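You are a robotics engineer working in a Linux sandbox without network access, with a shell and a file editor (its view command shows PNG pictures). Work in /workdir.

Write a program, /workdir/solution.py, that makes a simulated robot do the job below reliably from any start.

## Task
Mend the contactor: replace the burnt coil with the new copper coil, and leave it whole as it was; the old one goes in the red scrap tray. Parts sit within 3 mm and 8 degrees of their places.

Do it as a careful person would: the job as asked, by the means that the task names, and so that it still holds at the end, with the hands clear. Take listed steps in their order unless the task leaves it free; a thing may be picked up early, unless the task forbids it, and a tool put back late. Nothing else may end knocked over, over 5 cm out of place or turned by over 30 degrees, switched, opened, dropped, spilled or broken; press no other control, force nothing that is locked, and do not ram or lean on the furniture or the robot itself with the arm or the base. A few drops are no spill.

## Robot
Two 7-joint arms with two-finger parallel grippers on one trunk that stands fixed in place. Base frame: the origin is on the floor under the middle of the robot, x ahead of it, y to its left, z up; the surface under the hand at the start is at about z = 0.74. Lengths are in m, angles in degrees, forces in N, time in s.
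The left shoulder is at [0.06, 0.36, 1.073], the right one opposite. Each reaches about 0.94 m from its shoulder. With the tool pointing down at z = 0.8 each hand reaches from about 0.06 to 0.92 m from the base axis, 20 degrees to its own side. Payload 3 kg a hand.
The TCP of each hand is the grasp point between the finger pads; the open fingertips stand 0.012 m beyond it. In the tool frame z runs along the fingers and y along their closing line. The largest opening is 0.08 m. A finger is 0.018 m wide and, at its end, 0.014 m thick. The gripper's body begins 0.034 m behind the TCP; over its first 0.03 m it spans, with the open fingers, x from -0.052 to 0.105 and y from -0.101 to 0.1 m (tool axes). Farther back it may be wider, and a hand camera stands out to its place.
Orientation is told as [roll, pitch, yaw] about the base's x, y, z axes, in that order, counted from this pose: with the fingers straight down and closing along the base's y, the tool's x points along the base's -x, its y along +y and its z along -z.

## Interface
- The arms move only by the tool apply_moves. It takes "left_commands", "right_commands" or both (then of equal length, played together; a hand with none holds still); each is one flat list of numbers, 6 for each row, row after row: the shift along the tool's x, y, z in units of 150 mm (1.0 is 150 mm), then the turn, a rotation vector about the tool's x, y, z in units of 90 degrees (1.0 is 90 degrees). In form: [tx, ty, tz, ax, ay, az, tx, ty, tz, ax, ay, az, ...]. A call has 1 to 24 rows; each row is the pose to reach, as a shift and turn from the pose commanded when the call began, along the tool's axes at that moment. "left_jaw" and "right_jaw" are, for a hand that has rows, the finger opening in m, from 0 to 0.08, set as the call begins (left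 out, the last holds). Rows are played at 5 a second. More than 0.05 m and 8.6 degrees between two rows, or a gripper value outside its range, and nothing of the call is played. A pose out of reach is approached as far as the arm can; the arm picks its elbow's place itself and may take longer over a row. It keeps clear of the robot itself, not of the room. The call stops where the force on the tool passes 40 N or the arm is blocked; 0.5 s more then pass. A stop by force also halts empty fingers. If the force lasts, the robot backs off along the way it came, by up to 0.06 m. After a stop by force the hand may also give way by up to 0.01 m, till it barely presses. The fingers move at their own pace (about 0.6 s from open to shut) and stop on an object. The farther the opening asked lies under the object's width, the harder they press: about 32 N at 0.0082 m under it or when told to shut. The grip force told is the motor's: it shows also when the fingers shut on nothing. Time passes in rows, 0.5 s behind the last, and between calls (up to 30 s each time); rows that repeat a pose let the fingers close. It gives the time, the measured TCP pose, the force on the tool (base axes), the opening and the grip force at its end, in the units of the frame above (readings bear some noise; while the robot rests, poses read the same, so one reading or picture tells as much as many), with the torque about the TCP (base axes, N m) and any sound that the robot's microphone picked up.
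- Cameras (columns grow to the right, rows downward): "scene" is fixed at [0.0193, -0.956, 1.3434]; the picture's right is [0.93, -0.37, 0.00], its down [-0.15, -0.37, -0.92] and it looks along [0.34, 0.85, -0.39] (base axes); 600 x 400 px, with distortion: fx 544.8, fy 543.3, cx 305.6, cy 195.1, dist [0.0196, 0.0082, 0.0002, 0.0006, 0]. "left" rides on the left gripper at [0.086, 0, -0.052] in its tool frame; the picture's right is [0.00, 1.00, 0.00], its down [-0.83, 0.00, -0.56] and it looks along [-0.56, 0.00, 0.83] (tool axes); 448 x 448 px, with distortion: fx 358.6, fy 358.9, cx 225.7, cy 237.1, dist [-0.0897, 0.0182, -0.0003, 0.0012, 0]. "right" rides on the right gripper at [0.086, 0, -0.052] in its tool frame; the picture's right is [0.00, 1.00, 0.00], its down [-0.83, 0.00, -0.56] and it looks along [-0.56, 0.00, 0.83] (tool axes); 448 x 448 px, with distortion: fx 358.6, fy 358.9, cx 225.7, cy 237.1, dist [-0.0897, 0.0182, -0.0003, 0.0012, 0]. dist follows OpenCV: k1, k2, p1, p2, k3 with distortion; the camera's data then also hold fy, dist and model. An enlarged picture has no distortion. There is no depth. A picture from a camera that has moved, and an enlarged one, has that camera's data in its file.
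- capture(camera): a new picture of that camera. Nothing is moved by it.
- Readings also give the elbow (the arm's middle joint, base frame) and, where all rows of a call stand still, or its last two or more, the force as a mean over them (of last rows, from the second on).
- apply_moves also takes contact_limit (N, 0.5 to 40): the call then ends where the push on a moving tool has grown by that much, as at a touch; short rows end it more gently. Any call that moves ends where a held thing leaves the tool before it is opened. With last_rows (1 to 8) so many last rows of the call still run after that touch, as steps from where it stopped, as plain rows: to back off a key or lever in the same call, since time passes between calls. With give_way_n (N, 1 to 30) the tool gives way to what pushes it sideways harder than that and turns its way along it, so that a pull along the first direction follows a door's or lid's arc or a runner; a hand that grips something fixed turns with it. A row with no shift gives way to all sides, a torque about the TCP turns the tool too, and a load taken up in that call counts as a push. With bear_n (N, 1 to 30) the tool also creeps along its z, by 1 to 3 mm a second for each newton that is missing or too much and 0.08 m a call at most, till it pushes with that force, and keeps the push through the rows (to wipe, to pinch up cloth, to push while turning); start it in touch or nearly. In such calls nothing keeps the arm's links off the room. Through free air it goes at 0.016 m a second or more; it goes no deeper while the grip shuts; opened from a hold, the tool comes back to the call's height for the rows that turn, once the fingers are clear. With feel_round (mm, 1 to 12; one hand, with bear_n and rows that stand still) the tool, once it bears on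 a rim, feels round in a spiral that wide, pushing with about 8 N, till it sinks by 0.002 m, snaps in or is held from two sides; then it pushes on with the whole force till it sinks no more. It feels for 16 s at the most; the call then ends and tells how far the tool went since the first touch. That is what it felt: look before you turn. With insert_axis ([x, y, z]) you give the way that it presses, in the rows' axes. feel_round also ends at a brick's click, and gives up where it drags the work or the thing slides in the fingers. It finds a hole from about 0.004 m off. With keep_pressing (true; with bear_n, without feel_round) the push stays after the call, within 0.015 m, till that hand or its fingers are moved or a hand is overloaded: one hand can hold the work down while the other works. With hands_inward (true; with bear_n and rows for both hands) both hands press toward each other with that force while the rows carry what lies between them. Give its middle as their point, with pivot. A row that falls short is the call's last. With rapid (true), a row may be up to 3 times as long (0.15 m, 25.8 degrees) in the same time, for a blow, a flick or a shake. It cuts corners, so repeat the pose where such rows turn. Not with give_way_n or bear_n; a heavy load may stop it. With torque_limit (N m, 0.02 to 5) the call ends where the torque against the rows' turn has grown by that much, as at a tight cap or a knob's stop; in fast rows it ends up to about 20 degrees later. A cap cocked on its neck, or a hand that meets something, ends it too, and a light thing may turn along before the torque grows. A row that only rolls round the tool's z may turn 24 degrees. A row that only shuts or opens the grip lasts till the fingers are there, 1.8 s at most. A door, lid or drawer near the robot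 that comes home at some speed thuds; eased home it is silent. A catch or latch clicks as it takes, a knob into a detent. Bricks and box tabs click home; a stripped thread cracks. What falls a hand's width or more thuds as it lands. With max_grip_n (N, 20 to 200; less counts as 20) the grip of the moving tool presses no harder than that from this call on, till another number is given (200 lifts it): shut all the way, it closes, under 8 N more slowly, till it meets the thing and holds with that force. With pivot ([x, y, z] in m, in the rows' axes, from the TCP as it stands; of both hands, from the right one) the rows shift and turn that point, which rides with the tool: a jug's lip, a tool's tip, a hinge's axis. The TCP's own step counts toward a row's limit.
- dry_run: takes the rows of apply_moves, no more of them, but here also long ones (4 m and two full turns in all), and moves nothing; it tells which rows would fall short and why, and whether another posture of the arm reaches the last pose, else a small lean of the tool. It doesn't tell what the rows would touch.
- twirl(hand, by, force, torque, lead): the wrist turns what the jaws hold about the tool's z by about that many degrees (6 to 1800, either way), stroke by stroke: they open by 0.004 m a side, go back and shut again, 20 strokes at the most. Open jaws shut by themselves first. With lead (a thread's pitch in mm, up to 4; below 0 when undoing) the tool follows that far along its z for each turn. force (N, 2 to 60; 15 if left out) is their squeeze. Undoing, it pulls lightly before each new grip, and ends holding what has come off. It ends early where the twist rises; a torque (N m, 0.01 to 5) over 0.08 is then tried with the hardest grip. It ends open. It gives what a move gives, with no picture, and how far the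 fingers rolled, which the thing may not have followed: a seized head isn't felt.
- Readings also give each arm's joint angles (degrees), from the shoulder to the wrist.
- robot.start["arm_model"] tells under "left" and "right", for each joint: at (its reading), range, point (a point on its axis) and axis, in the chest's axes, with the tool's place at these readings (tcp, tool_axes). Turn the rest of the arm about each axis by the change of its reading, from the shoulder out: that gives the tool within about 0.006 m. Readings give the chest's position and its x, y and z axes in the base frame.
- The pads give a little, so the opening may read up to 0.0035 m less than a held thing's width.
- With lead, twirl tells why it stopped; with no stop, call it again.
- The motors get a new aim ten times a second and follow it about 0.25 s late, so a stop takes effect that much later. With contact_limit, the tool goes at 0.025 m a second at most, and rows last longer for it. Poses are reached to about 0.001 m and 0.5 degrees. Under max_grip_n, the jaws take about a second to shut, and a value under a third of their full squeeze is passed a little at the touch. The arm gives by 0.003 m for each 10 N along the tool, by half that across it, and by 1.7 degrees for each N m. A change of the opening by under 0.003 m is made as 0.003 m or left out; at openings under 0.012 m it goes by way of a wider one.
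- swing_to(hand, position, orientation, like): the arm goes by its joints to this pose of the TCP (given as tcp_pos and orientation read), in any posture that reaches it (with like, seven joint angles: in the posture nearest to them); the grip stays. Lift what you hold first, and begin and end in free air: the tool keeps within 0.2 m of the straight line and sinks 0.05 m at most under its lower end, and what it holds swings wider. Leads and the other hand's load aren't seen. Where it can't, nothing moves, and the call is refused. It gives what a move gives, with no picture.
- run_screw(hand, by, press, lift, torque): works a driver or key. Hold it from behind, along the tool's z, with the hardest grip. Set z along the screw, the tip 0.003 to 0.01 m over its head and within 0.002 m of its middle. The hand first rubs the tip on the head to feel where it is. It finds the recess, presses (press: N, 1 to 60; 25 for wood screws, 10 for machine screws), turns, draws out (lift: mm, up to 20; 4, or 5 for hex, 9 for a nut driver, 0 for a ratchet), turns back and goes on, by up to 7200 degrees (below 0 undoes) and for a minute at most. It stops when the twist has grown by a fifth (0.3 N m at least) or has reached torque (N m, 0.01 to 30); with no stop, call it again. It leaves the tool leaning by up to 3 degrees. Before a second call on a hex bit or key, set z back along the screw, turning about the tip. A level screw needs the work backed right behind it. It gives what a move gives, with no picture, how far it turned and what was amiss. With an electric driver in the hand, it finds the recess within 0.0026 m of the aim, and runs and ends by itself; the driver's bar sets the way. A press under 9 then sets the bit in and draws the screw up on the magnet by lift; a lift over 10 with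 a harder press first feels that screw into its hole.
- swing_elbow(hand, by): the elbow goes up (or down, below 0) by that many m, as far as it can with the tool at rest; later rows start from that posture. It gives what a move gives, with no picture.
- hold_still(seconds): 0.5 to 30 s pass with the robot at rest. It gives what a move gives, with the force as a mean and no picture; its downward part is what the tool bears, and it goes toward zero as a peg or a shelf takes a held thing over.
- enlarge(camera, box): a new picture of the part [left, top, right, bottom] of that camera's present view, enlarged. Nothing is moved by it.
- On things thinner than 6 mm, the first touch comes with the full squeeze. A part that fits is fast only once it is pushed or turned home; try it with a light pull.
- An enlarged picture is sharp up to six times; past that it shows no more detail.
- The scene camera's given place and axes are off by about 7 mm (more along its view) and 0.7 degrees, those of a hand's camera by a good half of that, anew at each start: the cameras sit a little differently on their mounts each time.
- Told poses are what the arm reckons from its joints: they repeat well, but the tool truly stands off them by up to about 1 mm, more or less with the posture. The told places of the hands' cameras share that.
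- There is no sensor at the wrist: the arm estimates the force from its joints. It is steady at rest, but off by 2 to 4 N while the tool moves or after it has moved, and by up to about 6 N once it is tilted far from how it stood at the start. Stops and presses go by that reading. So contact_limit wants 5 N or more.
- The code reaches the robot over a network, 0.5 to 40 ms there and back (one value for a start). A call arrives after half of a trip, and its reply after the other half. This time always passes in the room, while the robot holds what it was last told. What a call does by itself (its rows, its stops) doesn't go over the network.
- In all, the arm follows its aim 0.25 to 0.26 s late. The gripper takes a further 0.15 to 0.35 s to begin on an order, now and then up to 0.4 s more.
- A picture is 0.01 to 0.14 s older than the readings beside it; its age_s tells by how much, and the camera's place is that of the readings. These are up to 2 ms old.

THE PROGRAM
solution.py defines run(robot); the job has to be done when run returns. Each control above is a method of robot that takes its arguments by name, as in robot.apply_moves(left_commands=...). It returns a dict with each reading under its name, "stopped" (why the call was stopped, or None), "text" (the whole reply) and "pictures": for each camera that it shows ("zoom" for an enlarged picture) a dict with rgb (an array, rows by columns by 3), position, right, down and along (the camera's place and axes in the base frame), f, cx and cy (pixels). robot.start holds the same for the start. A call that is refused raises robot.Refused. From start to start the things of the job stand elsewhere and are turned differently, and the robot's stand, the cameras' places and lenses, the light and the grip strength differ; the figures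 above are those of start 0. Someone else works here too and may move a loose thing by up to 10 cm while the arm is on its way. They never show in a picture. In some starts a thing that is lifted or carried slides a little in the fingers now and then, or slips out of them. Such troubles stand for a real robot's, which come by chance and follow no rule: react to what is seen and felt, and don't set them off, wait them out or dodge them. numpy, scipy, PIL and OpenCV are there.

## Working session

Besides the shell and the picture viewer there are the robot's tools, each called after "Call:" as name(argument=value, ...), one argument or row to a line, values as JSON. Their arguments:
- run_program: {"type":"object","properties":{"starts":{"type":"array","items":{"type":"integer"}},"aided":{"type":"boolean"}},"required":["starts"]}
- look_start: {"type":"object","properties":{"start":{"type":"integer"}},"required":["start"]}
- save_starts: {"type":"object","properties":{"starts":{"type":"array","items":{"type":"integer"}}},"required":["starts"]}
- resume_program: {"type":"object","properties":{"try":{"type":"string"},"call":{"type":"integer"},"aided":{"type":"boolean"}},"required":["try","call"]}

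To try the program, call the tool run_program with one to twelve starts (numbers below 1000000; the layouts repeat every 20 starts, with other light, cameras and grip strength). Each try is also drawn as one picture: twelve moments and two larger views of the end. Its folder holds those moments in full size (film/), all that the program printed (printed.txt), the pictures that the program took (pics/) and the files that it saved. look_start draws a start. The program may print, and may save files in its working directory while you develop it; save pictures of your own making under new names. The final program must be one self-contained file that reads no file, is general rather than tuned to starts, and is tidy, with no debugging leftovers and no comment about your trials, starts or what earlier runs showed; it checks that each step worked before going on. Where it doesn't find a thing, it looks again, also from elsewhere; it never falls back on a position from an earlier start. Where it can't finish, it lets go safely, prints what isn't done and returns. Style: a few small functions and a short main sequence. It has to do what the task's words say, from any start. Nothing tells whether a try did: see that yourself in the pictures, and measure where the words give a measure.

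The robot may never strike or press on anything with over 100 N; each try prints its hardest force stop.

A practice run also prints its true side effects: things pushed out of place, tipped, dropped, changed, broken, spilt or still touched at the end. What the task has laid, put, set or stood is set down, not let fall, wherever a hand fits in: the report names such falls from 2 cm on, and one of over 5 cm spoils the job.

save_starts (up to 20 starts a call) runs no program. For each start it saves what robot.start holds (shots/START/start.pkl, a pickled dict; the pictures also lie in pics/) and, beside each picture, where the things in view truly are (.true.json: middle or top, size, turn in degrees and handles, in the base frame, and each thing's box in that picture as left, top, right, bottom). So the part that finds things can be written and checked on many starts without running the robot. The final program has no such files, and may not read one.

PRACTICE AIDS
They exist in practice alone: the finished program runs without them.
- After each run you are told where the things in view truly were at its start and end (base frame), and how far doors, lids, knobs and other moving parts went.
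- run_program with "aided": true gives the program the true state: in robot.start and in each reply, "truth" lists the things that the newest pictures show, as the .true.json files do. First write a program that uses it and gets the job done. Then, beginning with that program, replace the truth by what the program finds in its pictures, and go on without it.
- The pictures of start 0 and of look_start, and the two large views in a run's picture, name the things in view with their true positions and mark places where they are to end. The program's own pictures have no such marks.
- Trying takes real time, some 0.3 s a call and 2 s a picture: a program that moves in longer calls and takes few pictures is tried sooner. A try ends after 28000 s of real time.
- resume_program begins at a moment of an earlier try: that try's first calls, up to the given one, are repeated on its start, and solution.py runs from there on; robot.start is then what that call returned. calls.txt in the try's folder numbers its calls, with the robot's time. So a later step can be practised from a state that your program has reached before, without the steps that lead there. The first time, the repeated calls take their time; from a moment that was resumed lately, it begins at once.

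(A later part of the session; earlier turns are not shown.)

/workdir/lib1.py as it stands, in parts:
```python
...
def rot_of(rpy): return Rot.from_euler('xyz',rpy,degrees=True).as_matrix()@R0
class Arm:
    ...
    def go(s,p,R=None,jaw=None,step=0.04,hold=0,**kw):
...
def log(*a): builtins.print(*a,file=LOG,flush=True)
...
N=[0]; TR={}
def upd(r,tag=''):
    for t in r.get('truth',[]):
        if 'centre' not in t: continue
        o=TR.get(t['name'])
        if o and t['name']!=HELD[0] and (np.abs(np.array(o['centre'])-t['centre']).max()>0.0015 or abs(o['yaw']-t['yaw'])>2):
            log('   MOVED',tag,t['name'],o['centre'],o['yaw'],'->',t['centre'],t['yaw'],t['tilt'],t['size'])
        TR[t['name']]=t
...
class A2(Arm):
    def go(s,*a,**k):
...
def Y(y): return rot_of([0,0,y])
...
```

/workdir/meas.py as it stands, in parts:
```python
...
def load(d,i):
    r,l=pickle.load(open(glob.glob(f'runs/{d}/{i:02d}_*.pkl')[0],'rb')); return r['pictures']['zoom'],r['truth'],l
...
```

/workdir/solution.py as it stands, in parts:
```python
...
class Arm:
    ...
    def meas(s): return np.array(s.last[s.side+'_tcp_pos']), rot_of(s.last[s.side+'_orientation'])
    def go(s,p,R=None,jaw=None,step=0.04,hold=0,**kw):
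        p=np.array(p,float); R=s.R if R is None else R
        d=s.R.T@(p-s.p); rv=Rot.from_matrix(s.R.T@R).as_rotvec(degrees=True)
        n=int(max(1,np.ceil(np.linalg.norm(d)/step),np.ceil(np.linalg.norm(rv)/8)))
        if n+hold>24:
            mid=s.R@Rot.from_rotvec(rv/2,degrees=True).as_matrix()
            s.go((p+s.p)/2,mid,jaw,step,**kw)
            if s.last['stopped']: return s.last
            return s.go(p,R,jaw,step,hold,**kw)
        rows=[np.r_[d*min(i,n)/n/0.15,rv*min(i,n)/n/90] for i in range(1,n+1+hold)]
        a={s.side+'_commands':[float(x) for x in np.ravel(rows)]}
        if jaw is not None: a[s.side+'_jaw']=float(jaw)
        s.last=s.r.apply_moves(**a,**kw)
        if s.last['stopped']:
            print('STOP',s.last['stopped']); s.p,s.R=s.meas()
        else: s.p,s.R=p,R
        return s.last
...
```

```bash
cd /workdir; cut -c1-230 runs/009_start21/log.txt | grep -v "^STOP\|settle"; echo; cut -c1-230 runs/009_start41/log.txt | grep -v "^STOP\|settle" | grep "TRIAL\|PRESS\|heard\|LOST\|SLID"
```

```text
   TXT 15.0 ['heard: pop']
   INHAND contactor hood 15.0 [0.49   0.0797 0.8451] [ 1.3 -0.1 22.1] 0 [0.49, 0.081, 0.823] 0.0537
   TXT 24.6 ['stopped in row 19 (left hand): the force on the tool changed by as much as was asked; the commanded pose now l']
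  down hood 0.0007 [0.4, -2.0, 1.0] [0.42, 0.354, 0.78] 0
  put hood [0.42  0.355] [0.419, 0.355, 0.78] 0.0
   INHAND blue contact carrier 39.1 [0.4898 0.0805 0.8499] [-0.5  0.2 -0.1] 0 [0.49, 0.08, 0.85] 0.0296
   TXT 46.1 ['stopped in row 7 (left hand): the force on the tool changed by as much as was asked; the commanded pose now li']
  down carrier -0.0001 [-1.5, -1.5, 0.7] [0.412, -0.005, 0.754] 0
  put carrier [ 0.41  -0.005] [0.411, -0.004, 0.754] 0.0
   INHAND blue contact carrier 58.9 [ 0.4101 -0.0032  0.7835] [-0.9  0.2  0.5] 0 [0.411, -0.003, 0.783] 0.0296
TRIAL carrier 0 0 0 short 1.3 xy [ 0.1 -1. ] [0.1, 0.4, 0.4] [0.49, 0.079, 0.822] 0
TRIAL carrier 1 0 0 short 0.9 xy [0.5 0.1] [-0.9, -1.1, 0.2] [0.491, 0.08, 0.822] 0
TRIAL carrier 0 1 0 short 2.0 xy [0.1 1.5] [0.4, -2.7, -1.1] [0.49, 0.081, 0.823] 0
   TXT 82.5 ['stopped in row 3 (left hand): the force on the tool changed by as much as was asked; the commanded pose now li']
TRIAL carrier 1.5 0 0 short 5.6 xy [ 1.7 -0.2] [-1.3, -0.6, 0.7] [0.492, 0.08, 0.826] 0
   TXT 88.6 ['stopped in row 3 (left hand): the force on the tool changed by as much as was asked; the commanded pose now li']
TRIAL carrier 0 -1.5 0 short 4.2 xy [ 0.3 -0.3] [0.7, -0.9, 1.9] [0.49, 0.08, 0.825] 0
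   TXT 94.2 ['stopped in row 3 (left hand): the force on the tool changed by as much as was asked; the commanded pose now li']
TRIAL carrier -2.2 0 0 short 6.2 xy [-1.9 -1.2] [-0.2, -1.9, -0.2] [0.488, 0.079, 0.827] 0
TRIAL carrier 0 2.2 0 short 2.0 xy [0.6 2.4] [-0.8, -1.7, -0.2] [0.491, 0.082, 0.823] 0
   TXT 105.4 ['stopped in row 3 (left hand): the force on the tool changed by as much as was asked; the commanded pose now li']
TRIAL carrier 0 0 4 short 6.3 xy [-0.2  0.2] [-0.2, -2.3, 2.0] [0.49, 0.08, 0.827] 0
   TXT 111.2 ['stopped in row 3 (left hand): the force on the tool changed by as much as was asked; the commanded pose now li']
TRIAL carrier 0 0 0 short 4.4 xy [1.  0.2] [0.3, -2.5, 2.2] [0.491, 0.08, 0.825] 0
   TXT 115.6 ['stopped in row 7 (left hand): the force on the tool changed by as much as was asked; the commanded pose now li']
  down carrier 0.0042 [0.7, -2.6, 0.3] [0.489, 0.081, 0.826] 0
   MOVED t=117.3 p=[0.489, 0.08, 0.8258] blue contact carrier [0.489, 0.081, 0.826] -90.0 -> [0.49, 0.08, 0.821] -90.0 0 [0.064, 0.03, 0.028]
  put carrier [0.49 0.08] [0.49, 0.08, 0.821] -90.0
   INHAND contactor hood 129.2 [0.4188 0.354  0.8335] [-0.1 -0.1 23.5] 0 [0.419, 0.354, 0.81] 0.0537
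TRIAL hood 0 0 0 short 1.7 xy [-0.1  0. ] [-1.4, -3.3, 2.1] [0.49, 0.08, 0.793] 0
   TXT 148.3 ['stopped in row 5 (left hand): the force on the tool changed by as much as was asked; the commanded pose now li']
TRIAL hood 1 0 0 short 4.2 xy [ 0.6 -0.2] [-1.7, -2.1, -0.2] [0.491, 0.08, 0.796] 1
   TXT 154.7 ['stopped in row 5 (left hand): the force on the tool changed by as much as was asked; the commanded pose now li']
TRIAL hood 0 1 0 short 1.6 xy [-0.2  0.7] [-1.1, -4.1, 0.0] [0.49, 0.081, 0.793] 0
TRIAL hood 1.5 0 0 short 1.8 xy [ 0.4 -0.2] [-2.3, -3.4, 0.8] [0.491, 0.08, 0.793] 0
TRIAL hood 0 -1.5 0 short 2.2 xy [ 0.6 -0.8] [-1.8, -1.1, 0.0] [0.491, 0.079, 0.794] 1
TRIAL hood -2.2 0 0 short 1.8 xy [-0.6 -0.1] [1.8, -1.5, 1.4] [0.489, 0.08, 0.794] 0
TRIAL hood 0 2.2 0 short 1.7 xy [-0.1  0.8] [-0.4, -5.5, 2.9] [0.49, 0.081, 0.793] 0
   TXT 185.3 ['stopped in row 5 (left hand): the force on the tool changed by as much as was asked; the commanded pose now li']
TRIAL hood 0 0 4 short 5.3 xy [-0.2 -0.1] [0.6, -2.1, 2.4] [0.49, 0.08, 0.797] 0
TRIAL hood 0 0 0 short 2.0 xy [-0.4 -0.1] [-0.6, -0.5, 0.8] [0.49, 0.08, 0.794] 0
   TXT 195.2 ['stopped in row 12 (left hand): the force on the tool changed by as much as was asked; the commanded pose now l']
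PRESS 8 [0.4902, 0.0796, 0.8165] [-1.8, -0.2, 9.0] [0.49, 0.08, 0.793] ["left joints allow a turn about the tool's z of", 'chest position', 'chest axes', 'truth', 'pictures']
PRESS 12 [0.4901, 0.0796, 0.8165] [-1.1, -0.4, 10.9] [0.49, 0.08, 0.793] ["left joints allow a turn about the tool's z of", 'chest position', 'chest axes', 'truth', 'pictures']
PRESS 16 [0.4902, 0.0795, 0.8164] [-2.0, 0.4, 15.4] [0.49, 0.08, 0.793] ["left joints allow a turn about the tool's z of", 'chest position', 'chest axes', 'truth', 'pictures']
PRESS 20 [0.4903, 0.0794, 0.8163] [-3.7, 1.2, 20.2] [0.49, 0.08, 0.793] ["left joints allow a turn about the tool's z of", 'chest position', 'chest axes', 'truth', 'pictures']
   TXT 203.8 ['heard: snap']
PRESS 25 [0.4898, 0.0804, 0.8155] [-8.8, 4.1, 24.7] [0.49, 0.08, 0.792] ['chest position', 'chest axes', 'heard', 'truth', 'pictures']
PRESS 30 [0.4899, 0.0804, 0.8155] [-10.8, 5.6, 30.3] [0.49, 0.08, 0.792] ["left joints allow a turn about the tool's z of", 'chest position', 'chest axes', 'truth', 'pictures']
   SLID contactor hood 209.6 [0.4897 0.0797 0.9376] [  0.3   0.  145.6] 0 [0.49, 0.08, 0.792] 0.0796
   SLID contactor hood 211.7 [0.4498 0.36   0.8879] [-279.8   38.9   97. ] 0 [0.49, 0.08, 0.792] 0.0796
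   SLID contactor hood 212.9 [0.4496 0.3601 0.8886] [-280.    41.2   96.5] 0 [0.49, 0.08, 0.792] 0.0398
   SLID contactor hood 213.8 [0.4501 0.36   0.8184] [-279.9   40.5   26.3] 0 [0.49, 0.08, 0.792] 0.0398
   TXT 217.4 ['stopped in row 3 (left hand): the force on the tool changed by as much as was asked; the commanded pose now li']
   SLID contactor hood 217.4 [0.45   0.3603 0.7526] [-280.2   40.4  -39.5] 0 [0.49, 0.08, 0.792] 0.0398
LEAN 0 cam z 0.052 [0.45, 0.3603, 0.7526] [-0.1, 0.0, -90.1] [-1.8, 21.5, 0.8, 154.4, -4.2, 4.2, -87.0]
   SLID contactor hood 218.5 [0.4496 0.3593 0.8497] [-279.2   41.    57.6] 0 [0.49, 0.08, 0.792] 0.0398
   SLID contactor hood 219.6 [0.4495 0.269  0.8994] [-189.4   40.7  106.7] 0 [0.49, 0.08, 0.792] 0.0398
   SLID contactor hood 220.9 [0.4499 0.2696 0.8995] [-217.9   40.4   -2.4] 0 [0.49, 0.08, 0.792] 0.0398
   SLID contactor hood 221.8 [0.4498 0.27   0.8296] [-183.1   40.4  -63.1] 0 [0.49, 0.08, 0.792] 0.0398
   TXT 225.7 ['stopped in row 3 (left hand): the force on the tool changed by as much as was asked; the commanded pose now li']
   SLID contactor hood 225.7 [0.4502 0.2694 0.7552] [-145.3   40.5 -126.8] 0 [0.49, 0.08, 0.792] 0.0398
LEAN 30 cam z 0.088 [0.4502, 0.2694, 0.7552] [0.0, 30.1, -90.2] [3.9, 25.1, 14.5, 141.0, -58.8, 41.7, -18.5]
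   SLID contactor hood 226.8 [0.4494 0.2699 0.85  ] [-193.3   41.2  -44.7] 0 [0.49, 0.08, 0.792] 0.0398
   SLID contactor hood 227.7 [0.4503 0.2702 0.8996] [-218.3   40.7   -2. ] 0 [0.49, 0.08, 0.792] 0.0398
   SLID contactor hood 228.6 [0.45   0.2707 0.9001] [-216.    38.5  -39.1] 0 [0.49, 0.08, 0.792] 0.0398
   SLID contactor hood 229.5 [0.4491 0.2704 0.83  ] [-170.8   39.2  -93.1] 0 [0.49, 0.08, 0.792] 0.0398
   TXT 233.3 ['stops so far: 1, the hardest at 40 N', 'stopped in row 3 (left hand): the force on the tool passed its limit at 40 N (the readings are from after the ']
   SLID contactor hood 233.3 [0.4504 0.2706 0.7553] [-123.2   38.5 -150.3] 0 [0.49, 0.08, 0.792] 0.0398
LEAN 40 cam z 0.095 [0.4504, 0.2706, 0.7553] [0.2, 39.8, -89.5] [6.5, 28.3, 16.4, 137.2, -59.7, 53.5, -14.4]
   TXT 234.4 ['stops so far: 1, the hardest at 40 N']
   SLID contactor hood 234.4 [0.4495 0.2702 0.8497] [-183.4   39.4  -77.1] 0 [0.49, 0.08, 0.792] 0.0398
   TXT 235.4 ['stops so far: 1, the hardest at 40 N']
   SLID contactor hood 235.4 [0.4492 0.2696 0.8995] [-214.8   39.5  -38.5] 0 [0.49, 0.08, 0.792] 0.0398
   TXT 236.3 ['stops so far: 1, the hardest at 40 N']
   SLID contactor hood 236.3 [0.4495 0.2692 0.9005] [-204.5   40.9  -75.6] 0 [0.49, 0.08, 0.792] 0.0398
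   TXT 237.2 ['stops so far: 1, the hardest at 40 N']
   SLID contactor hood 237.2 [0.4499 0.2699 0.8304] [-151.    40.2 -121.3] 0 [0.49, 0.08, 0.792] 0.0398
   TXT 241.8 ['the left wrist leant on something, up to 46 N', 'hardest press of base, trunk or arm so far: 45 N', 'stops so far: 2, the hardest at 40 N', 'stopped in row 3 (left hand): the arm was blocked (hand on something outsi
   SLID contactor hood 241.8 [0.4456 0.2773 0.7657] [-106.8   44.5 -167.9] 0 [0.49, 0.08, 0.792] 0.0398
LEAN 50 cam z 0.099 [0.4456, 0.2773, 0.7657] [0.4, 50.0, -89.7] [9.7, 30.1, 17.1, 135.0, -60.1, 64.9, -12.0]
   TXT 242.9 ['hardest press of base, trunk or arm so far: 45 N', 'stops so far: 2, the hardest at 40 N']
   SLID contactor hood 242.9 [0.4502 0.2701 0.8504] [-167.    39.7 -108. ] 0 [0.49, 0.08, 0.792] 0.0398
   TXT 243.8 ['hardest press of base, trunk or arm so far: 45 N', 'stops so far: 2, the hardest at 40 N']
   SLID contactor hood 243.8 [0.4496 0.2697 0.8999] [-204.9   39.8  -75.6] 0 [0.49, 0.08, 0.792] 0.0398
   TXT 244.7 ['hardest press of base, trunk or arm so far: 45 N', 'stops so far: 2, the hardest at 40 N']
   SLID contactor hood 244.7 [0.4498 0.2698 0.9003] [-188.6   39.5 -110.7] 0 [0.49, 0.08, 0.792] 0.0398
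   TXT 245.6 ['hardest press of base, trunk or arm so far: 45 N', 'stops so far: 2, the hardest at 40 N']
   SLID contactor hood 245.6 [0.4505 0.2701 0.8298] [-127.1   39.1 -146.4] 0 [0.49, 0.08, 0.792] 0.0398
   TXT 248.0 ['hardest press of base, trunk or arm so far: 45 N', 'stops so far: 2, the hardest at 40 N', 'stopped in row 2 (left hand): the force on the tool changed by as much as was asked; the commanded pose now li']
   SLID contactor hood 248.0 [0.4502 0.2704 0.7929] [ -96.3   39.8 -164.3] 0 [0.49, 0.08, 0.792] 0.0398
LEAN 60 cam z 0.1 [0.4502, 0.2704, 0.7929] [0.1, 59.9, -89.9] [13.6, 31.4, 18.1, 130.7, -57.8, 77.7, -12.6]
   TXT 248.9 ['hardest press of base, trunk or arm so far: 45 N', 'stops so far: 2, the hardest at 40 N']
   SLID contactor hood 248.9 [0.4498 0.2695 0.8503] [-145.2   40.3 -135. ] 0 [0.49, 0.08, 0.792] 0.0398
   TXT 250.0 ['hardest press of base, trunk or arm so far: 45 N', 'stops so far: 2, the hardest at 40 N']
   SLID contactor hood 250.0 [0.45   0.3598 0.8998] [-233.2   39.8 -188.5] 0 [0.49, 0.08, 0.792] 0.0398
   TXT 253.3 ['hardest press of base, trunk or arm so far: 45 N', 'stops so far: 2, the hardest at 40 N']
   SLID contactor hood 253.3 [0.4503 0.3591 0.9002] [-122.    41.2  273.1] 0 [0.49, 0.08, 0.792] 0.0398
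   TXT 254.2 ['hardest press of base, trunk or arm so far: 45 N', 'stops so far: 2, the hardest at 40 N']
   SLID contactor hood 254.2 [0.4499 0.3595 0.8301] [-171.1   40.1  224.3] 0 [0.49, 0.08, 0.792] 0.0398
   TXT 258.1 ['hardest press of base, trunk or arm so far: 45 N', 'stops so far: 2, the hardest at 40 N', 'stopped in row 3 (left hand): the force on the tool changed by as much as was asked; the commanded pose now li']
   SLID contactor hood 258.1 [0.4496 0.3601 0.755 ] [-224.9   40.2  171.1] 0 [0.49, 0.08, 0.792] 0.0398
LEAN -45 cam z -0.024 [0.4496, 0.3601, 0.755] [-0.1, -44.8, -89.9] [1.3, 27.2, -13.9, 141.0, 70.7, 54.1, -166.3]
   TXT 259.2 ['hardest press of base, trunk or arm so far: 45 N', 'stops so far: 2, the hardest at 40 N']
   SLID contactor hood 259.2 [0.4497 0.3589 0.85  ] [-158.    40.2  237.1] 0 [0.49, 0.08, 0.792] 0.0398
   TXT 260.1 ['hardest press of base, trunk or arm so far: 45 N', 'stops so far: 2, the hardest at 40 N']
   SLID contactor hood 260.1 [0.45   0.3598 0.8998] [-123.6   40.   273.2] 0 [0.49, 0.08, 0.792] 0.0398
   TXT 261.1 ['hardest press of base, trunk or arm so far: 45 N', 'stops so far: 2, the hardest at 40 N']
   SLID contactor hood 261.1 [0.4501 0.3596 0.9007] [-71.8  39.9 291.3] 0 [0.49, 0.08, 0.792] 0.0398
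   TXT 262.0 ['hardest press of base, trunk or arm so far: 45 N', 'stops so far: 2, the hardest at 40 N']
   SLID contactor hood 262.0 [0.4505 0.3594 0.8302] [-128.8   40.1  250.8] 0 [0.49, 0.08, 0.792] 0.0398
   TXT 265.9 ['hardest press of base, trunk or arm so far: 45 N', 'stops so far: 2, the hardest at 40 N', 'stopped in row 3 (left hand): the force on the tool changed by as much as was asked; the commanded pose now li']
   SLID contactor hood 265.9 [0.4504 0.3596 0.7547] [-191.2   39.7  207.3] 0 [0.49, 0.08, 0.792] 0.0398
LEAN -55 cam z -0.041 [0.4504, 0.3596, 0.7547] [0.1, -54.9, -90.1] [-2.0, 31.8, -15.2, 137.3, 70.7, 66.0, -169.8]
   TXT 267.0 ['hardest press of base, trunk or arm so far: 45 N', 'stops so far: 2, the hardest at 40 N']
   SLID contactor hood 267.0 [0.4493 0.3597 0.8496] [-114.6   40.2  261.6] 0 [0.49, 0.08, 0.792] 0.0398
   TXT 267.9 ['hardest press of base, trunk or arm so far: 45 N', 'stops so far: 2, the hardest at 40 N']
   SLID contactor hood 267.9 [0.4495 0.3606 0.8993] [-74.1  40.  291.2] 0 [0.49, 0.08, 0.792] 0.0398
   TXT 268.8 ['hardest press of base, trunk or arm so far: 45 N', 'stops so far: 2, the hardest at 40 N']
   SLID contactor hood 268.8 [0.45   0.3602 0.8997] [-19.2  40.5 299.5] 0 [0.49, 0.08, 0.792] 0.0398
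   TXT 269.7 ['hardest press of base, trunk or arm so far: 45 N', 'stops so far: 2, the hardest at 40 N']
   SLID contactor hood 269.7 [0.4501 0.3604 0.8302] [-81.5  40.4 270.9] 0 [0.49, 0.08, 0.792] 0.0398
   TXT 273.7 ['hardest press of base, trunk or arm so far: 45 N', 'stops so far: 2, the hardest at 40 N', 'stopped in row 3 (left hand): the force on the tool changed by as much as was asked; the commanded pose now li']
   SLID contactor hood 273.7 [0.45   0.3608 0.7533] [-152.1   40.4  239.1] 0 [0.49, 0.08, 0.792] 0.0398
LEAN -65 cam z -0.056 [0.45, 0.3608, 0.7533] [-0.1, -65.4, -90.0] [-6.0, 37.4, -15.4, 132.7, 70.0, 77.7, -172.4]
   TXT 274.8 ['hardest press of base, trunk or arm so far: 45 N', 'stops so far: 2, the hardest at 40 N']
   SLID contactor hood 274.8 [0.4492 0.3585 0.8503] [-64.   40.8 277.3] 0 [0.49, 0.08, 0.792] 0.0398
   TXT 275.7 ['hardest press of base, trunk or arm so far: 45 N', 'stops so far: 2, the hardest at 40 N']
   SLID contactor hood 275.7 [0.4502 0.3586 0.8993] [-19.   40.4 297.9] 0 [0.49, 0.08, 0.792] 0.0398
   TXT 276.6 ['hardest press of base, trunk or arm so far: 45 N', 'stops so far: 2, the hardest at 40 N']
   SLID contactor hood 276.6 [0.4498 0.3581 0.9005] [ 30.8  40.6 296.9] 0 [0.49, 0.08, 0.792] 0.0398
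   TXT 277.5 ['hardest press of base, trunk or arm so far: 45 N', 'stops so far: 2, the hardest at 40 N']
   SLID contactor hood 277.5 [0.4497 0.3591 0.8307] [-35.8  40.8 279.4] 0 [0.49, 0.08, 0.792] 0.0398
   TXT 281.6 ['hardest press of base, trunk or arm so far: 45 N', 'stops so far: 2, the hardest at 40 N', 'stopped in row 3 (left hand): the force on the tool changed by as much as was asked; the commanded pose now li']
   SLID contactor hood 281.6 [0.4501 0.3585 0.7519] [-112.1   40.4  258. ] 0 [0.49, 0.08, 0.792] 0.0398
LEAN -75 cam z -0.07 [0.4501, 0.3585, 0.7519] [0.0, -74.7, -90.1] [-10.0, 42.8, -14.2, 128.4, 69.4, 87.1, -174.2]
   TXT 282.7 ['hardest press of base, trunk or arm so far: 45 N', 'stops so far: 2, the hardest at 40 N']
   SLID contactor hood 282.7 [0.449  0.3602 0.8498] [-19.2  41.  285.4] 0 [0.49, 0.08, 0.792] 0.0398
   TXT 283.8 ['hardest press of base, trunk or arm so far: 45 N', 'stops so far: 2, the hardest at 40 N']
   SLID contactor hood 283.8 [0.4494 0.3606 0.9495] [ 76.7  39.9 312.6] 0 [0.49, 0.08, 0.792] 0.0398

   TXT 15.1 ['heard: pop']
   SLID blue contact carrier 43.1 [ 0.4108 -0.0047  0.8637] [-2.2  0.7  0.7] 0 [0.413, -0.004, 0.863] 0.0296
   SLID blue contact carrier 64.4 [0.4895 0.079  0.8642] [2.  0.5 4.2] 0 [0.49, 0.081, 0.86] 0.0292
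TRIAL carrier 0 0 0 short 4.2 xy [0.2 0.4] [-2.3, -0.7, 0.4] [0.491, 0.082, 0.821] 0
TRIAL carrier 1 0 0 short 4.1 xy [ 1.3 -0.1] [-4.0, -0.6, 0.8] [0.492, 0.081, 0.821] 0
TRIAL carrier 0 1 0 short 4.2 xy [0.1 0.5] [-2.1, 0.5, 4.0] [0.491, 0.082, 0.821] 0
TRIAL carrier 1.5 0 0 short 4.3 xy [ 1.6 -0.5] [-3.1, -0.6, -0.4] [0.492, 0.081, 0.821] 0
TRIAL carrier 0 -1.5 0 short 4.2 xy [-0.5 -1.6] [-2.3, -0.6, 1.2] [0.49, 0.08, 0.821] 1
TRIAL carrier -2.2 0 0 short 4.2 xy [-1.7  0.6] [-0.8, 0.1, 1.0] [0.489, 0.082, 0.821] 0
TRIAL carrier 0 2.2 0 short 9.7 xy [0.2 2.6] [-2.3, -1.9, 3.4] [0.491, 0.084, 0.827] 1
TRIAL carrier 0 0 4 short 10.0 xy [-0.4 -0.1] [-0.2, -0.8, -0.5] [0.49, 0.081, 0.827] 0
TRIAL carrier 0 0 0 short 4.2 xy [0.4 0.3] [-1.0, -0.7, -0.3] [0.491, 0.082, 0.821] 0
TRIAL hood 0 0 0 short 3.0 xy [-0.2  0.4] [-3.6, 2.1, -1.3] [0.49, 0.08, 0.795] 0
TRIAL hood 1 0 0 short 3.8 xy [0.8 0. ] [-1.8, 1.0, 0.1] [0.491, 0.08, 0.796] 0
TRIAL hood 0 1 0 short 1.4 xy [-0.1  1.4] [-2.2, 0.0, 1.8] [0.49, 0.08, 0.793] 1
TRIAL hood 1.5 0 0 short 4.1 xy [ 0.9 -0.5] [-1.7, 0.5, 1.6] [0.491, 0.079, 0.796] 0
TRIAL hood 0 -1.5 0 short 4.0 xy [ 0.7 -0.2] [-1.5, 0.8, 1.2] [0.491, 0.079, 0.796] 0
TRIAL hood -2.2 0 0 short 2.0 xy [-1.4  0.7] [1.6, 1.1, 0.1] [0.489, 0.08, 0.794] 0
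TRIAL hood 0 2.2 0 short 1.9 xy [-0.4  1.4] [-0.3, -2.6, -0.3] [0.49, 0.081, 0.794] 0
TRIAL hood 0 0 4 short 5.1 xy [ 0.1 -0.1] [-0.3, 1.0, -0.5] [0.491, 0.079, 0.797] 0
TRIAL hood 0 0 0 short 1.4 xy [-0.2 -0.2] [-3.2, 2.9, -1.2] [0.49, 0.08, 0.793] 0
PRESS 8 [0.4901, 0.0804, 0.816] [-3.1, 1.8, 5.5] [0.49, 0.08, 0.793] ["left joints allow a turn about the tool's z of", 'chest position', 'chest axes', 'truth', 'pictures']
PRESS 12 [0.4903, 0.0804, 0.8159] [-4.9, 3.0, 10.6] [0.491, 0.08, 0.793] ["left joints allow a turn about the tool's z of", 'chest position', 'chest axes', 'truth', 'pictures']
PRESS 16 [0.4904, 0.0804, 0.8158] [-6.0, 3.7, 15.0] [0.491, 0.08, 0.793] ["left joints allow a turn about the tool's z of", 'chest position', 'chest axes', 'truth', 'pictures']
PRESS 20 [0.4905, 0.0801, 0.8158] [-6.9, 4.2, 19.5] [0.491, 0.08, 0.793] ["left joints allow a turn about the tool's z of", 'chest position', 'chest axes', 'truth', 'pictures']
   TXT 206.2 ['heard: snap']
PRESS 25 [0.4894, 0.0808, 0.8149] [-8.4, 7.5, 23.7] [0.49, 0.08, 0.792] ['chest position', 'chest axes', 'heard', 'truth', 'pictures']
PRESS 30 [0.4895, 0.0808, 0.8149] [-12.5, 8.2, 29.0] [0.49, 0.08, 0.792] ["left joints allow a turn about the tool's z of", 'chest position', 'chest axes', 'truth', 'pictures']
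   SLID contactor hood 211.9 [0.4897 0.0795 0.9386] [  0.5   0.  146.6] 0 [0.49, 0.08, 0.792] 0.0795
   SLID contactor hood 214.1 [0.4504 0.3599 0.8873] [-279.7   39.6   95.8] 0 [0.49, 0.08, 0.792] 0.0795
   SLID contactor hood 216.2 [0.4506 0.3593 0.8176] [-279.2   39.2   26.8] 0 [0.49, 0.08, 0.792] 0.0396
   SLID contactor hood 219.6 [0.451  0.3594 0.752 ] [-279.5   39.2  -38.8] 0 [0.49, 0.08, 0.792] 0.0396
   SLID contactor hood 220.7 [0.4491 0.3598 0.8496] [-279.7   40.5   58.4] 0 [0.49, 0.08, 0.792] 0.0396
   SLID contactor hood 221.8 [0.4488 0.2696 0.9007] [-189.7   40.1  109. ] 0 [0.49, 0.08, 0.792] 0.0396
   SLID contactor hood 223.2 [0.4502 0.2709 0.8998] [-219.2   39.8   -1.1] 0 [0.49, 0.08, 0.792] 0.0396
   SLID contactor hood 224.1 [0.4495 0.2701 0.8306] [-184.    40.3  -61.6] 0 [0.49, 0.08, 0.792] 0.0396
   SLID contactor hood 228.0 [0.45   0.2701 0.7546] [-146.4   40.  -126.9] 0 [0.49, 0.08, 0.792] 0.0396
   SLID contactor hood 229.1 [0.4493 0.2702 0.8491] [-193.4   40.7  -45. ] 0 [0.49, 0.08, 0.792] 0.0396
   SLID contactor hood 230.0 [0.4493 0.2696 0.8999] [-218.2   40.7   -0.6] 0 [0.49, 0.08, 0.792] 0.0396
   SLID contactor hood 230.9 [0.4496 0.2697 0.8999] [-214.5   40.2  -40.3] 0 [0.49, 0.08, 0.792] 0.0396
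   SLID contactor hood 231.8 [0.4493 0.2694 0.8306] [-169.5   40.5  -92.9] 0 [0.49, 0.08, 0.792] 0.0396
   SLID contactor hood 235.7 [0.4497 0.2694 0.7547] [-120.6   40.2 -150.7] 0 [0.49, 0.08, 0.792] 0.0396
   SLID contactor hood 236.8 [0.4497 0.2712 0.8499] [-183.5   40.2  -79.1] 0 [0.49, 0.08, 0.792] 0.0396
   SLID contactor hood 237.8 [0.4497 0.2703 0.8996] [-214.8   40.4  -40.6] 0 [0.49, 0.08, 0.792] 0.0396
   SLID contactor hood 238.7 [0.45   0.2703 0.9002] [-205.2   39.6  -76.6] 0 [0.49, 0.08, 0.792] 0.0396
   SLID contactor hood 239.6 [0.45   0.27   0.8297] [-150.8   39.7 -121.6] 0 [0.49, 0.08, 0.792] 0.0396
   SLID contactor hood 244.2 [0.4458 0.2774 0.7636] [-106.    43.9 -169. ] 0 [0.49, 0.08, 0.792] 0.0396
   SLID contactor hood 245.4 [0.45   0.2702 0.8501] [-167.4   39.3 -107.7] 0 [0.49, 0.08, 0.792] 0.0396
   SLID contactor hood 246.3 [0.4496 0.27   0.9002] [-205.5   39.4  -75.2] 0 [0.49, 0.08, 0.792] 0.0396
   SLID contactor hood 247.2 [0.45   0.2699 0.9006] [-189.4   40.2 -109.3] 0 [0.49, 0.08, 0.792] 0.0396
   SLID contactor hood 248.1 [0.45   0.2694 0.8299] [-127.4   40.  -145.2] 0 [0.49, 0.08, 0.792] 0.0396
   SLID contactor hood 250.6 [0.4496 0.2701 0.7911] [ -94.9   40.9 -164.6] 0 [0.49, 0.08, 0.792] 0.0396
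   SLID contactor hood 251.5 [0.4503 0.2702 0.8497] [-145.3   39.9 -135.5] 0 [0.49, 0.08, 0.792] 0.0396
   SLID contactor hood 252.6 [0.4499 0.3599 0.9003] [-234.1   40.8 -187.7] 0 [0.49, 0.08, 0.792] 0.0396
   SLID contactor hood 255.9 [0.4509 0.3594 0.9008] [-123.1   38.6  273.5] 0 [0.49, 0.08, 0.792] 0.0396
   SLID contactor hood 256.8 [0.4505 0.3591 0.8308] [-171.6   38.9  223.6] 0 [0.49, 0.08, 0.792] 0.0396
   SLID contactor hood 260.7 [0.4501 0.3599 0.7546] [-226.    39.   169.5] 0 [0.49, 0.08, 0.792] 0.0396
   SLID contactor hood 261.9 [0.45   0.3602 0.8496] [-160.1   39.3  237.2] 0 [0.49, 0.08, 0.792] 0.0396
   SLID contactor hood 262.8 [0.4498 0.3608 0.8994] [-125.2   39.7  273.4] 0 [0.49, 0.08, 0.792] 0.0396
   SLID contactor hood 263.7 [0.4504 0.361  0.9003] [-71.   38.6 292.8] 0 [0.49, 0.08, 0.792] 0.0396
   SLID contactor hood 264.6 [0.4494 0.36   0.8298] [-127.4   40.2  252.2] 0 [0.49, 0.08, 0.792] 0.0396
   SLID contactor hood 268.6 [0.4501 0.3605 0.7537] [-190.9   38.8  209.2] 0 [0.49, 0.08, 0.792] 0.0396
   SLID contactor hood 269.7 [0.4496 0.3598 0.8495] [-112.6   39.4  262.7] 0 [0.49, 0.08, 0.792] 0.0396
   SLID contactor hood 270.6 [0.4494 0.3598 0.8997] [-71.4  39.6 291.3] 0 [0.49, 0.08, 0.792] 0.0396
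   SLID contactor hood 271.5 [0.4499 0.359  0.9008] [-19.6  41.4 298.6] 0 [0.49, 0.08, 0.792] 0.0396
   SLID contactor hood 272.4 [0.4504 0.3595 0.8301] [-83.3  41.6 269.2] 0 [0.49, 0.08, 0.792] 0.0396
   SLID contactor hood 276.4 [0.4491 0.3604 0.7525] [-154.6   42.9  236.9] 0 [0.49, 0.08, 0.792] 0.0396
   SLID contactor hood 277.5 [0.4506 0.3589 0.8497] [-66.5  40.4 276.8] 0 [0.49, 0.08, 0.792] 0.0396
   SLID contactor hood 278.4 [0.4505 0.3592 0.8998] [-21.2  40.9 298.3] 0 [0.49, 0.08, 0.792] 0.0396
   SLID contactor hood 279.3 [0.4507 0.3588 0.9009] [ 32.7  38.5 297.6] 0 [0.49, 0.08, 0.792] 0.0396
   SLID contactor hood 280.2 [0.4509 0.3594 0.8302] [-35.2  39.1 279.8] 0 [0.49, 0.08, 0.792] 0.0396
   SLID contactor hood 284.3 [0.4504 0.3592 0.7512] [-111.6   39.7  259.1] 0 [0.49, 0.08, 0.792] 0.04
   SLID contactor hood 285.4 [0.4496 0.3595 0.8496] [-17.7  38.9 285. ] 0 [0.49, 0.08, 0.792] 0.0396
   SLID contactor hood 286.5 [0.45   0.3598 0.9496] [ 78.7  38.5 311.5] 0 [0.49, 0.08, 0.792] 0.0396
```

```bash
cd /workdir; python - <<'E'
s=open('lib1.py').read()
s+='''
def run(robot):
    global print
    print=lambda *a:None
    L=A2(robot,'left'); L.rel=None; Rr=Arm(robot,'right')
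    upd(robot.start)
    P=[0.62,-0.36]
    Rr.go([0.55,-0.36,1.0])
    def lean(R,tag,z0=0.84):
        Rr.go([*P,0.92]); Rr.go([*P,0.92],R,jaw=0.04); Rr.go([*P,z0]); r=Rr.go([*P,0.74],contact_limit=7,step=0.004)
        log('LEAN',tag,'cam z',(R@[0.086,0,-0.052])[2].round(3),round(r['right_tcp_pos'][2]-0.74,4),r['right_orientation'],r['right_joint angles'],[l[:60] for l in r['text'].split('\\n') if 'stopped' in l or 'leant' in l])
        Rr.go([*P,0.86])
    for th in (-20,-30,-35,-40,-45,-50,-60):
        lean(rot_of([0,0,0])@Rot.from_euler('y',th,degrees=True).as_matrix(),('y',th),0.82)
    Rr.go([*P,0.92],Y(0)); Rr.go([*P,0.92],Y(90))
    for th in (20,30,45,-20,-30):
        lean(rot_of([0,0,90])@Rot.from_euler('x',th,degrees=True).as_matrix(),('x',th))
    Rr.go([*P,0.92],Y(90)); Rr.go([*P,0.92],Y(170))
    for th in (40,50,55,60,65,70,80):
        lean(rot_of([0,0,170])@Rot.from_euler('y',th,degrees=True).as_matrix(),('y',th),0.82)
    Rr.go([*P,0.95],Y(170)); Rr.go([*P,0.95],Y(90))
    for y in (90,0,-70):
        Rr.go([0.45,-0.3,1.0],Y(y),jaw=0.08); 
        d=np.array([0.45,-0.3,1.08])-robot.start['pictures']['scene']['position']; s=robot.start['pictures']['scene']
        u=int(s['cx']+s['f']*(d@s['right'])/(d@s['along'])); v=int(s['cy']+s['f']*(d@s['down'])/(d@s['along']))
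        r=robot.enlarge(camera='scene',box=[u-110,v-90,u+110,v+90]); pickle.dump((r,Rr.last),open(f'{N[0]:02d}_hand.pkl','wb')); N[0]+=1
'''
open('solution.py','w').write(s)
E
python - <<'E'
import json
for s in (0,1,9,12):
    t=json.load(open(f'/workdir/shots/{s}/pics/000_scene.true.json'))
    for x in t['things']:
        if x['name'] in('leaflet','red scrap tray'): print(s,{k:v for k,v in x.items() if k!='box'})
E
```

```text
0 {'name': 'red scrap tray', 'top': [0.371, -0.121, 0.744], 'size': [0.1, 0.12], 'yaw': -83.0}
0 {'name': 'red scrap tray', 'centre': [0.371, -0.121, 0.755], 'size': [0.11, 0.13, 0.03], 'yaw': -83.0, 'tilt': 0, 'foot_top_z': [0.74, 0.77]}
0 {'name': 'leaflet', 'centre': [0.682, 0.102, 0.873], 'size': [0.42, 0.193, 0.265], 'yaw': -75.0, 'tilt': 0, 'foot_top_z': [0.74, 1.005]}
1 {'name': 'red scrap tray', 'top': [0.461, -0.132, 0.744], 'size': [0.1, 0.12], 'yaw': -71.0}
1 {'name': 'leaflet', 'centre': [0.758, 0.085, 0.873], 'size': [0.42, 0.193, 0.265], 'yaw': -71.0, 'tilt': 0, 'foot_top_z': [0.74, 1.005]}
1 {'name': 'red scrap tray', 'centre': [0.461, -0.132, 0.755], 'size': [0.11, 0.13, 0.03], 'yaw': -71.0, 'tilt': 0, 'foot_top_z': [0.74, 0.77]}
9 {'name': 'red scrap tray', 'top': [0.747, -0.053, 0.744], 'size': [0.1, 0.12], 'yaw': -54.0}
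9 {'name': 'leaflet', 'centre': [0.763, 0.372, 0.873], 'size': [0.42, 0.193, 0.265], 'yaw': -61.0, 'tilt': 0, 'foot_top_z': [0.74, 1.005]}
9 {'name': 'red scrap tray', 'centre': [0.747, -0.053, 0.755], 'size': [0.11, 0.13, 0.03], 'yaw': -54.0, 'tilt': 0, 'foot_top_z': [0.74, 0.77]}
12 {'name': 'red scrap tray', 'top': [0.459, -0.066, 0.744], 'size': [0.1, 0.12], 'yaw': -76.0}
12 {'name': 'leaflet', 'centre': [0.765, 0.032, 0.873], 'size': [0.42, 0.193, 0.265], 'yaw': -77.0, 'tilt': 0, 'foot_top_z': [0.74, 1.005]}
12 {'name': 'red scrap tray', 'centre': [0.459, -0.066, 0.755], 'size': [0.11, 0.13, 0.03], 'yaw': -76.0, 'tilt': 0, 'foot_top_z': [0.74, 0.77]}
```

Call:
run_program(
  starts=[40],
  aided=true,
)

```text
start 40: the program ran to its end; ended at 193 s after 113 calls; force stops 0; side effects: none; picture: runs/010_start40/film.png
truly, at the start (base frame, m): copper coil middle [0.396, 0.015, 0.754], turned 74.0 degrees; blue contact carrier middle [0.44, 0.13, 0.821], turned -90.0 degrees; contactor hood middle [0.44, 0.13, 0.792], turned -90.0 degrees; red scrap tray top [0.371, -0.121, 0.744], turned -83.0 degrees; red scrap tray middle [0.371, -0.121, 0.755], turned -83.0 degrees; leaflet middle [0.682, 0.102, 0.873], turned -75.0 degrees
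truly, at the end (base frame, m): copper coil middle [0.396, 0.015, 0.754], turned 74.0 degrees; blue contact carrier middle [0.44, 0.13, 0.821], turned -90.0 degrees; contactor hood middle [0.44, 0.13, 0.792], turned -90.0 degrees; red scrap tray top [0.371, -0.121, 0.744], turned -83.0 degrees; leaflet middle [0.682, 0.102, 0.873], turned -75.0 degrees
```

```bash
cd /workdir; grep LEAN runs/010_start40/log.txt | cut -c1-220; python - <<'E'
import pickle,glob,numpy as np,cv2
from lib0 import rot_of
ims=[]
for f in sorted(glob.glob('runs/010_start40/*.pkl')):
    r,l=pickle.load(open(f,'rb')); p=r['pictures']['zoom']; im=cv2.resize(p['rgb'],None,fx=1,fy=1).copy()
    R=rot_of(l['right_orientation']); t=np.array(l['right_tcp_pos'])
    def pr(P):
        q=(np.array(P)/1000@R.T+t-p['position'])@np.c_[p['right'],p['down'],p['along']]; return (q[:2]/q[2]*p['f']+[p['cx'],p['cy']]).astype(int)
    for z in range(0,-260,-50):
        cv2.line(im,pr([-50,0,z]),pr([100,0,z]),(255,0,0),1); cv2.line(im,pr([0,-100,z]),pr([0,100,z]),(0,255,0),1)
    ims.append(im); print(im.shape)
cv2.imwrite('pics/m.png',np.hstack(ims)[:,:,::-1])
E
```

```text
LEAN ('y', -20) cam z 0.019 0.0149 [0.1, -20.0, 0.0] [-0.5, 36.0, 2.2, 132.9, 10.0, -8.9, -9.1] ['stopped in row 19 (right hand): the force on the tool change']
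LEAN ('y', -30) cam z 0.002 0.015 [-0.1, -30.0, 0.2] [-3.4, 39.4, 4.9, 135.4, 6.8, -25.0, -7.6] ['stopped in row 18 (right hand): the force on the tool change']
LEAN ('y', -35) cam z -0.007 0.0152 [-0.1, -35.0, -0.4] [-1.4, 41.6, 2.0, 136.2, 2.7, -32.8, -2.7] ['stopped in row 18 (right hand): the force on the tool change']
LEAN ('y', -40) cam z -0.015 0.0839 [0.0, -39.3, 0.1] [-0.3, 31.3, 0.2, 142.1, -0.1, -32.7, -0.1] []
LEAN ('y', -45) cam z -0.024 0.143 [-0.1, -43.9, 0.2] [-1.0, 23.0, 0.9, 145.8, 0.1, -32.7, -0.7] []
LEAN ('y', -50) cam z -0.032 0.1929 [0.1, -48.4, 0.2] [1.3, 16.5, -1.9, 148.1, -1.9, -32.9, 1.5] []
LEAN ('y', -60) cam z -0.048 0.2858 [0.3, -57.1, 0.0] [-2.2, 5.4, 1.7, 150.2, -1.2, -32.8, 0.6] []
LEAN ('x', 20) cam z 0.049 0.2857 [-16.9, 0.0, 90.2] [13.8, -0.5, -13.9, 131.8, 0.0, 31.8, -90.3] []
LEAN ('x', 30) cam z 0.045 0.2862 [-27.0, -0.2, 90.2] [13.3, -2.3, -13.4, 138.6, -0.6, 16.6, -89.9] []
LEAN ('x', 45) cam z 0.037 0.2864 [-42.1, -0.1, 90.1] [18.0, -0.9, -19.3, 146.2, -6.3, -7.5, -85.0] []
LEAN ('x', -20) cam z 0.049 0.2856 [22.8, -0.1, 90.3] [14.0, 20.6, -16.2, 95.7, 4.7, 87.4, -93.9] []
LEAN ('x', -30) cam z 0.045 0.2857 [32.8, -0.1, 90.3] [12.8, 28.3, -16.2, 84.6, 5.5, 101.0, -94.7] []
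LEAN ('y', 40) cam z 0.095 0.2856 [0.4, 37.2, 170.3] [5.3, -1.4, -10.1, 140.6, -43.2, 5.2, -133.1] []
LEAN ('y', 50) cam z 0.099 0.2856 [0.5, 47.3, 170.8] [-11.3, 1.1, 3.3, 132.0, -106.3, 1.4, -73.0] []
LEAN ('y', 55) cam z 0.1 0.2862 [0.7, 52.1, 170.9] [-17.5, 1.1, 11.7, 129.7, -128.4, 4.5, -49.6] []
LEAN ('y', 60) cam z 0.1 0.286 [1.0, 57.1, 171.1] [-11.0, 0.1, 7.8, 130.7, -143.1, 9.6, -33.4] []
LEAN ('y', 65) cam z 0.1 0.2864 [0.7, 62.2, 170.8] [-14.0, -0.9, 12.6, 132.9, -151.4, 15.8, -23.9] []
LEAN ('y', 70) cam z 0.099 0.2856 [1.6, 67.3, 171.8] [-6.7, -1.7, 6.6, 135.9, -156.4, 22.9, -18.6] []
LEAN ('y', 80) cam z 0.094 0.2858 [1.5, 77.3, 171.9] [-0.7, -2.1, 2.4, 141.2, -161.8, 37.5, -12.4] []
(396, 600, 3)
(396, 600, 3)
(396, 600, 3)
```

View /workdir/pics/m.png

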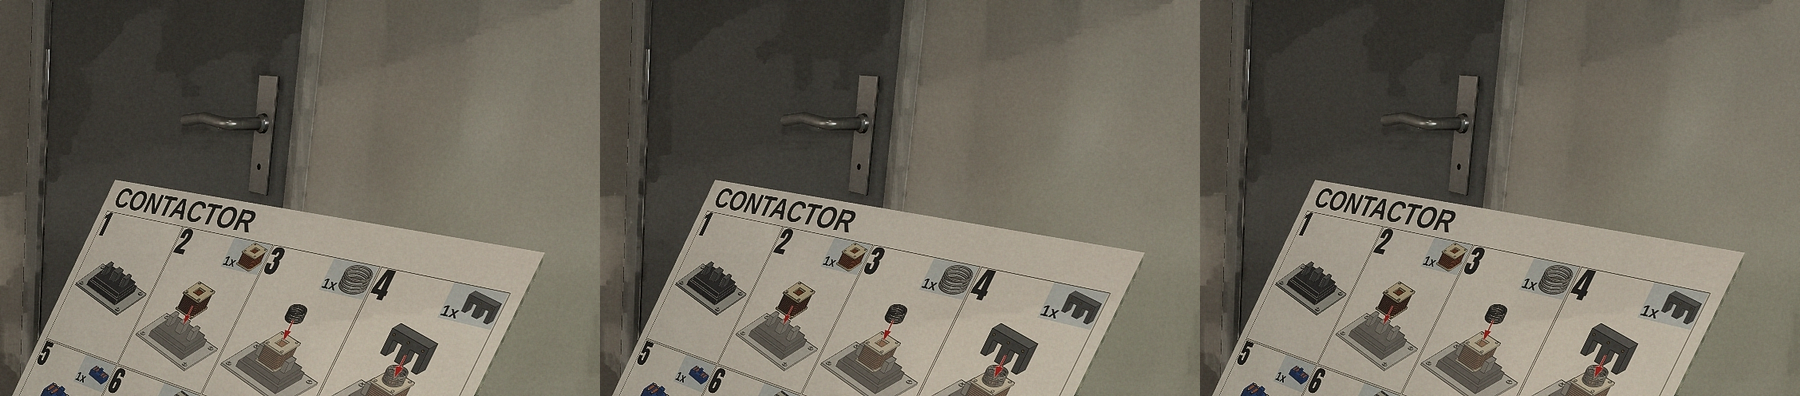

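```bash
cd /workdir; python - <<'E'
s=open('solution.py').read()
s=s.replace("""        if s.last['stopped']:
            print('STOP'""","""        if np.linalg.norm(s.meas()[0]-p)>0.004 and not s.last['stopped']:
            log('SHORT',[l for l in s.last['text'].split('\\n') if not l.startswith(('left','right','time','chest'))],[k for k in s.last if not k.startswith(('left','right'))]); s.p,s.R=s.meas(); return s.last
        if s.last['stopped']:
            print('STOP'""")
s=s.replace("P=[0.62,-0.36]","P=[0.78,-0.36]").replace("for th in (-20,-30,-35,-40,-45,-50,-60)","for th in (-35,-40,-45,-50,-55,-60,-70)")
s=s.replace("    Rr.go([*P,0.92],Y(0)); Rr.go([*P,0.92],Y(90))","    P=[0.7,-0.36]; Rr.go([*P,0.92],Y(0)); Rr.go([*P,0.92],Y(90))")
s=s.replace("    Rr.go([*P,0.92],Y(90)); Rr.go([*P,0.92],Y(170))","    Rr.go([*P,0.92],Y(90)); Rr.go([*P,0.92],Y(170)); P=[0.78,-0.36]; Rr.go([*P,0.92],Y(170)@Rot.from_euler('y',30,degrees=True).as_matrix())")
s=s.replace("Rr.go([*P,0.95],Y(170)); Rr.go([*P,0.95],Y(90))","Rr.go([0.6,-0.36,0.95],Y(170)); Rr.go([0.6,-0.36,0.95],Y(90))")
s=s.replace("Rr.go([*P,0.92]); Rr.go([*P,0.92],R,jaw=0.04)","Rr.go([*P,0.88],R,jaw=0.04)")
open('solution.py','w').write(s)
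E
```

```text
(no output)
```

Call:
run_program(
  starts=[40],
  aided=true,
)

```text
start 40: the program ran to its end; ended at 167 s after 124 calls; force stops 0; side effects: none; picture: runs/011_start40/film.png
truly, at the start (base frame, m): copper coil middle [0.396, 0.015, 0.754], turned 74.0 degrees; blue contact carrier middle [0.44, 0.13, 0.821], turned -90.0 degrees; contactor hood middle [0.44, 0.13, 0.792], turned -90.0 degrees; red scrap tray top [0.371, -0.121, 0.744], turned -83.0 degrees; red scrap tray middle [0.371, -0.121, 0.755], turned -83.0 degrees; leaflet middle [0.682, 0.102, 0.873], turned -75.0 degrees
truly, at the end (base frame, m): copper coil middle [0.396, 0.015, 0.754], turned 74.0 degrees; blue contact carrier middle [0.44, 0.13, 0.821], turned -90.0 degrees; contactor hood middle [0.44, 0.13, 0.792], turned -90.0 degrees; red scrap tray top [0.371, -0.121, 0.744], turned -83.0 degrees; red scrap tray middle [0.371, -0.121, 0.755], turned -83.0 degrees; black contact wafer middle [0.545, -0.605, 0.747], turned -93.0 degrees; leaflet middle [0.682, 0.102, 0.873], turned -75.0 degrees; grey contact wafer middle [0.632, -0.605, 0.747], turned -89.0 degrees
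```

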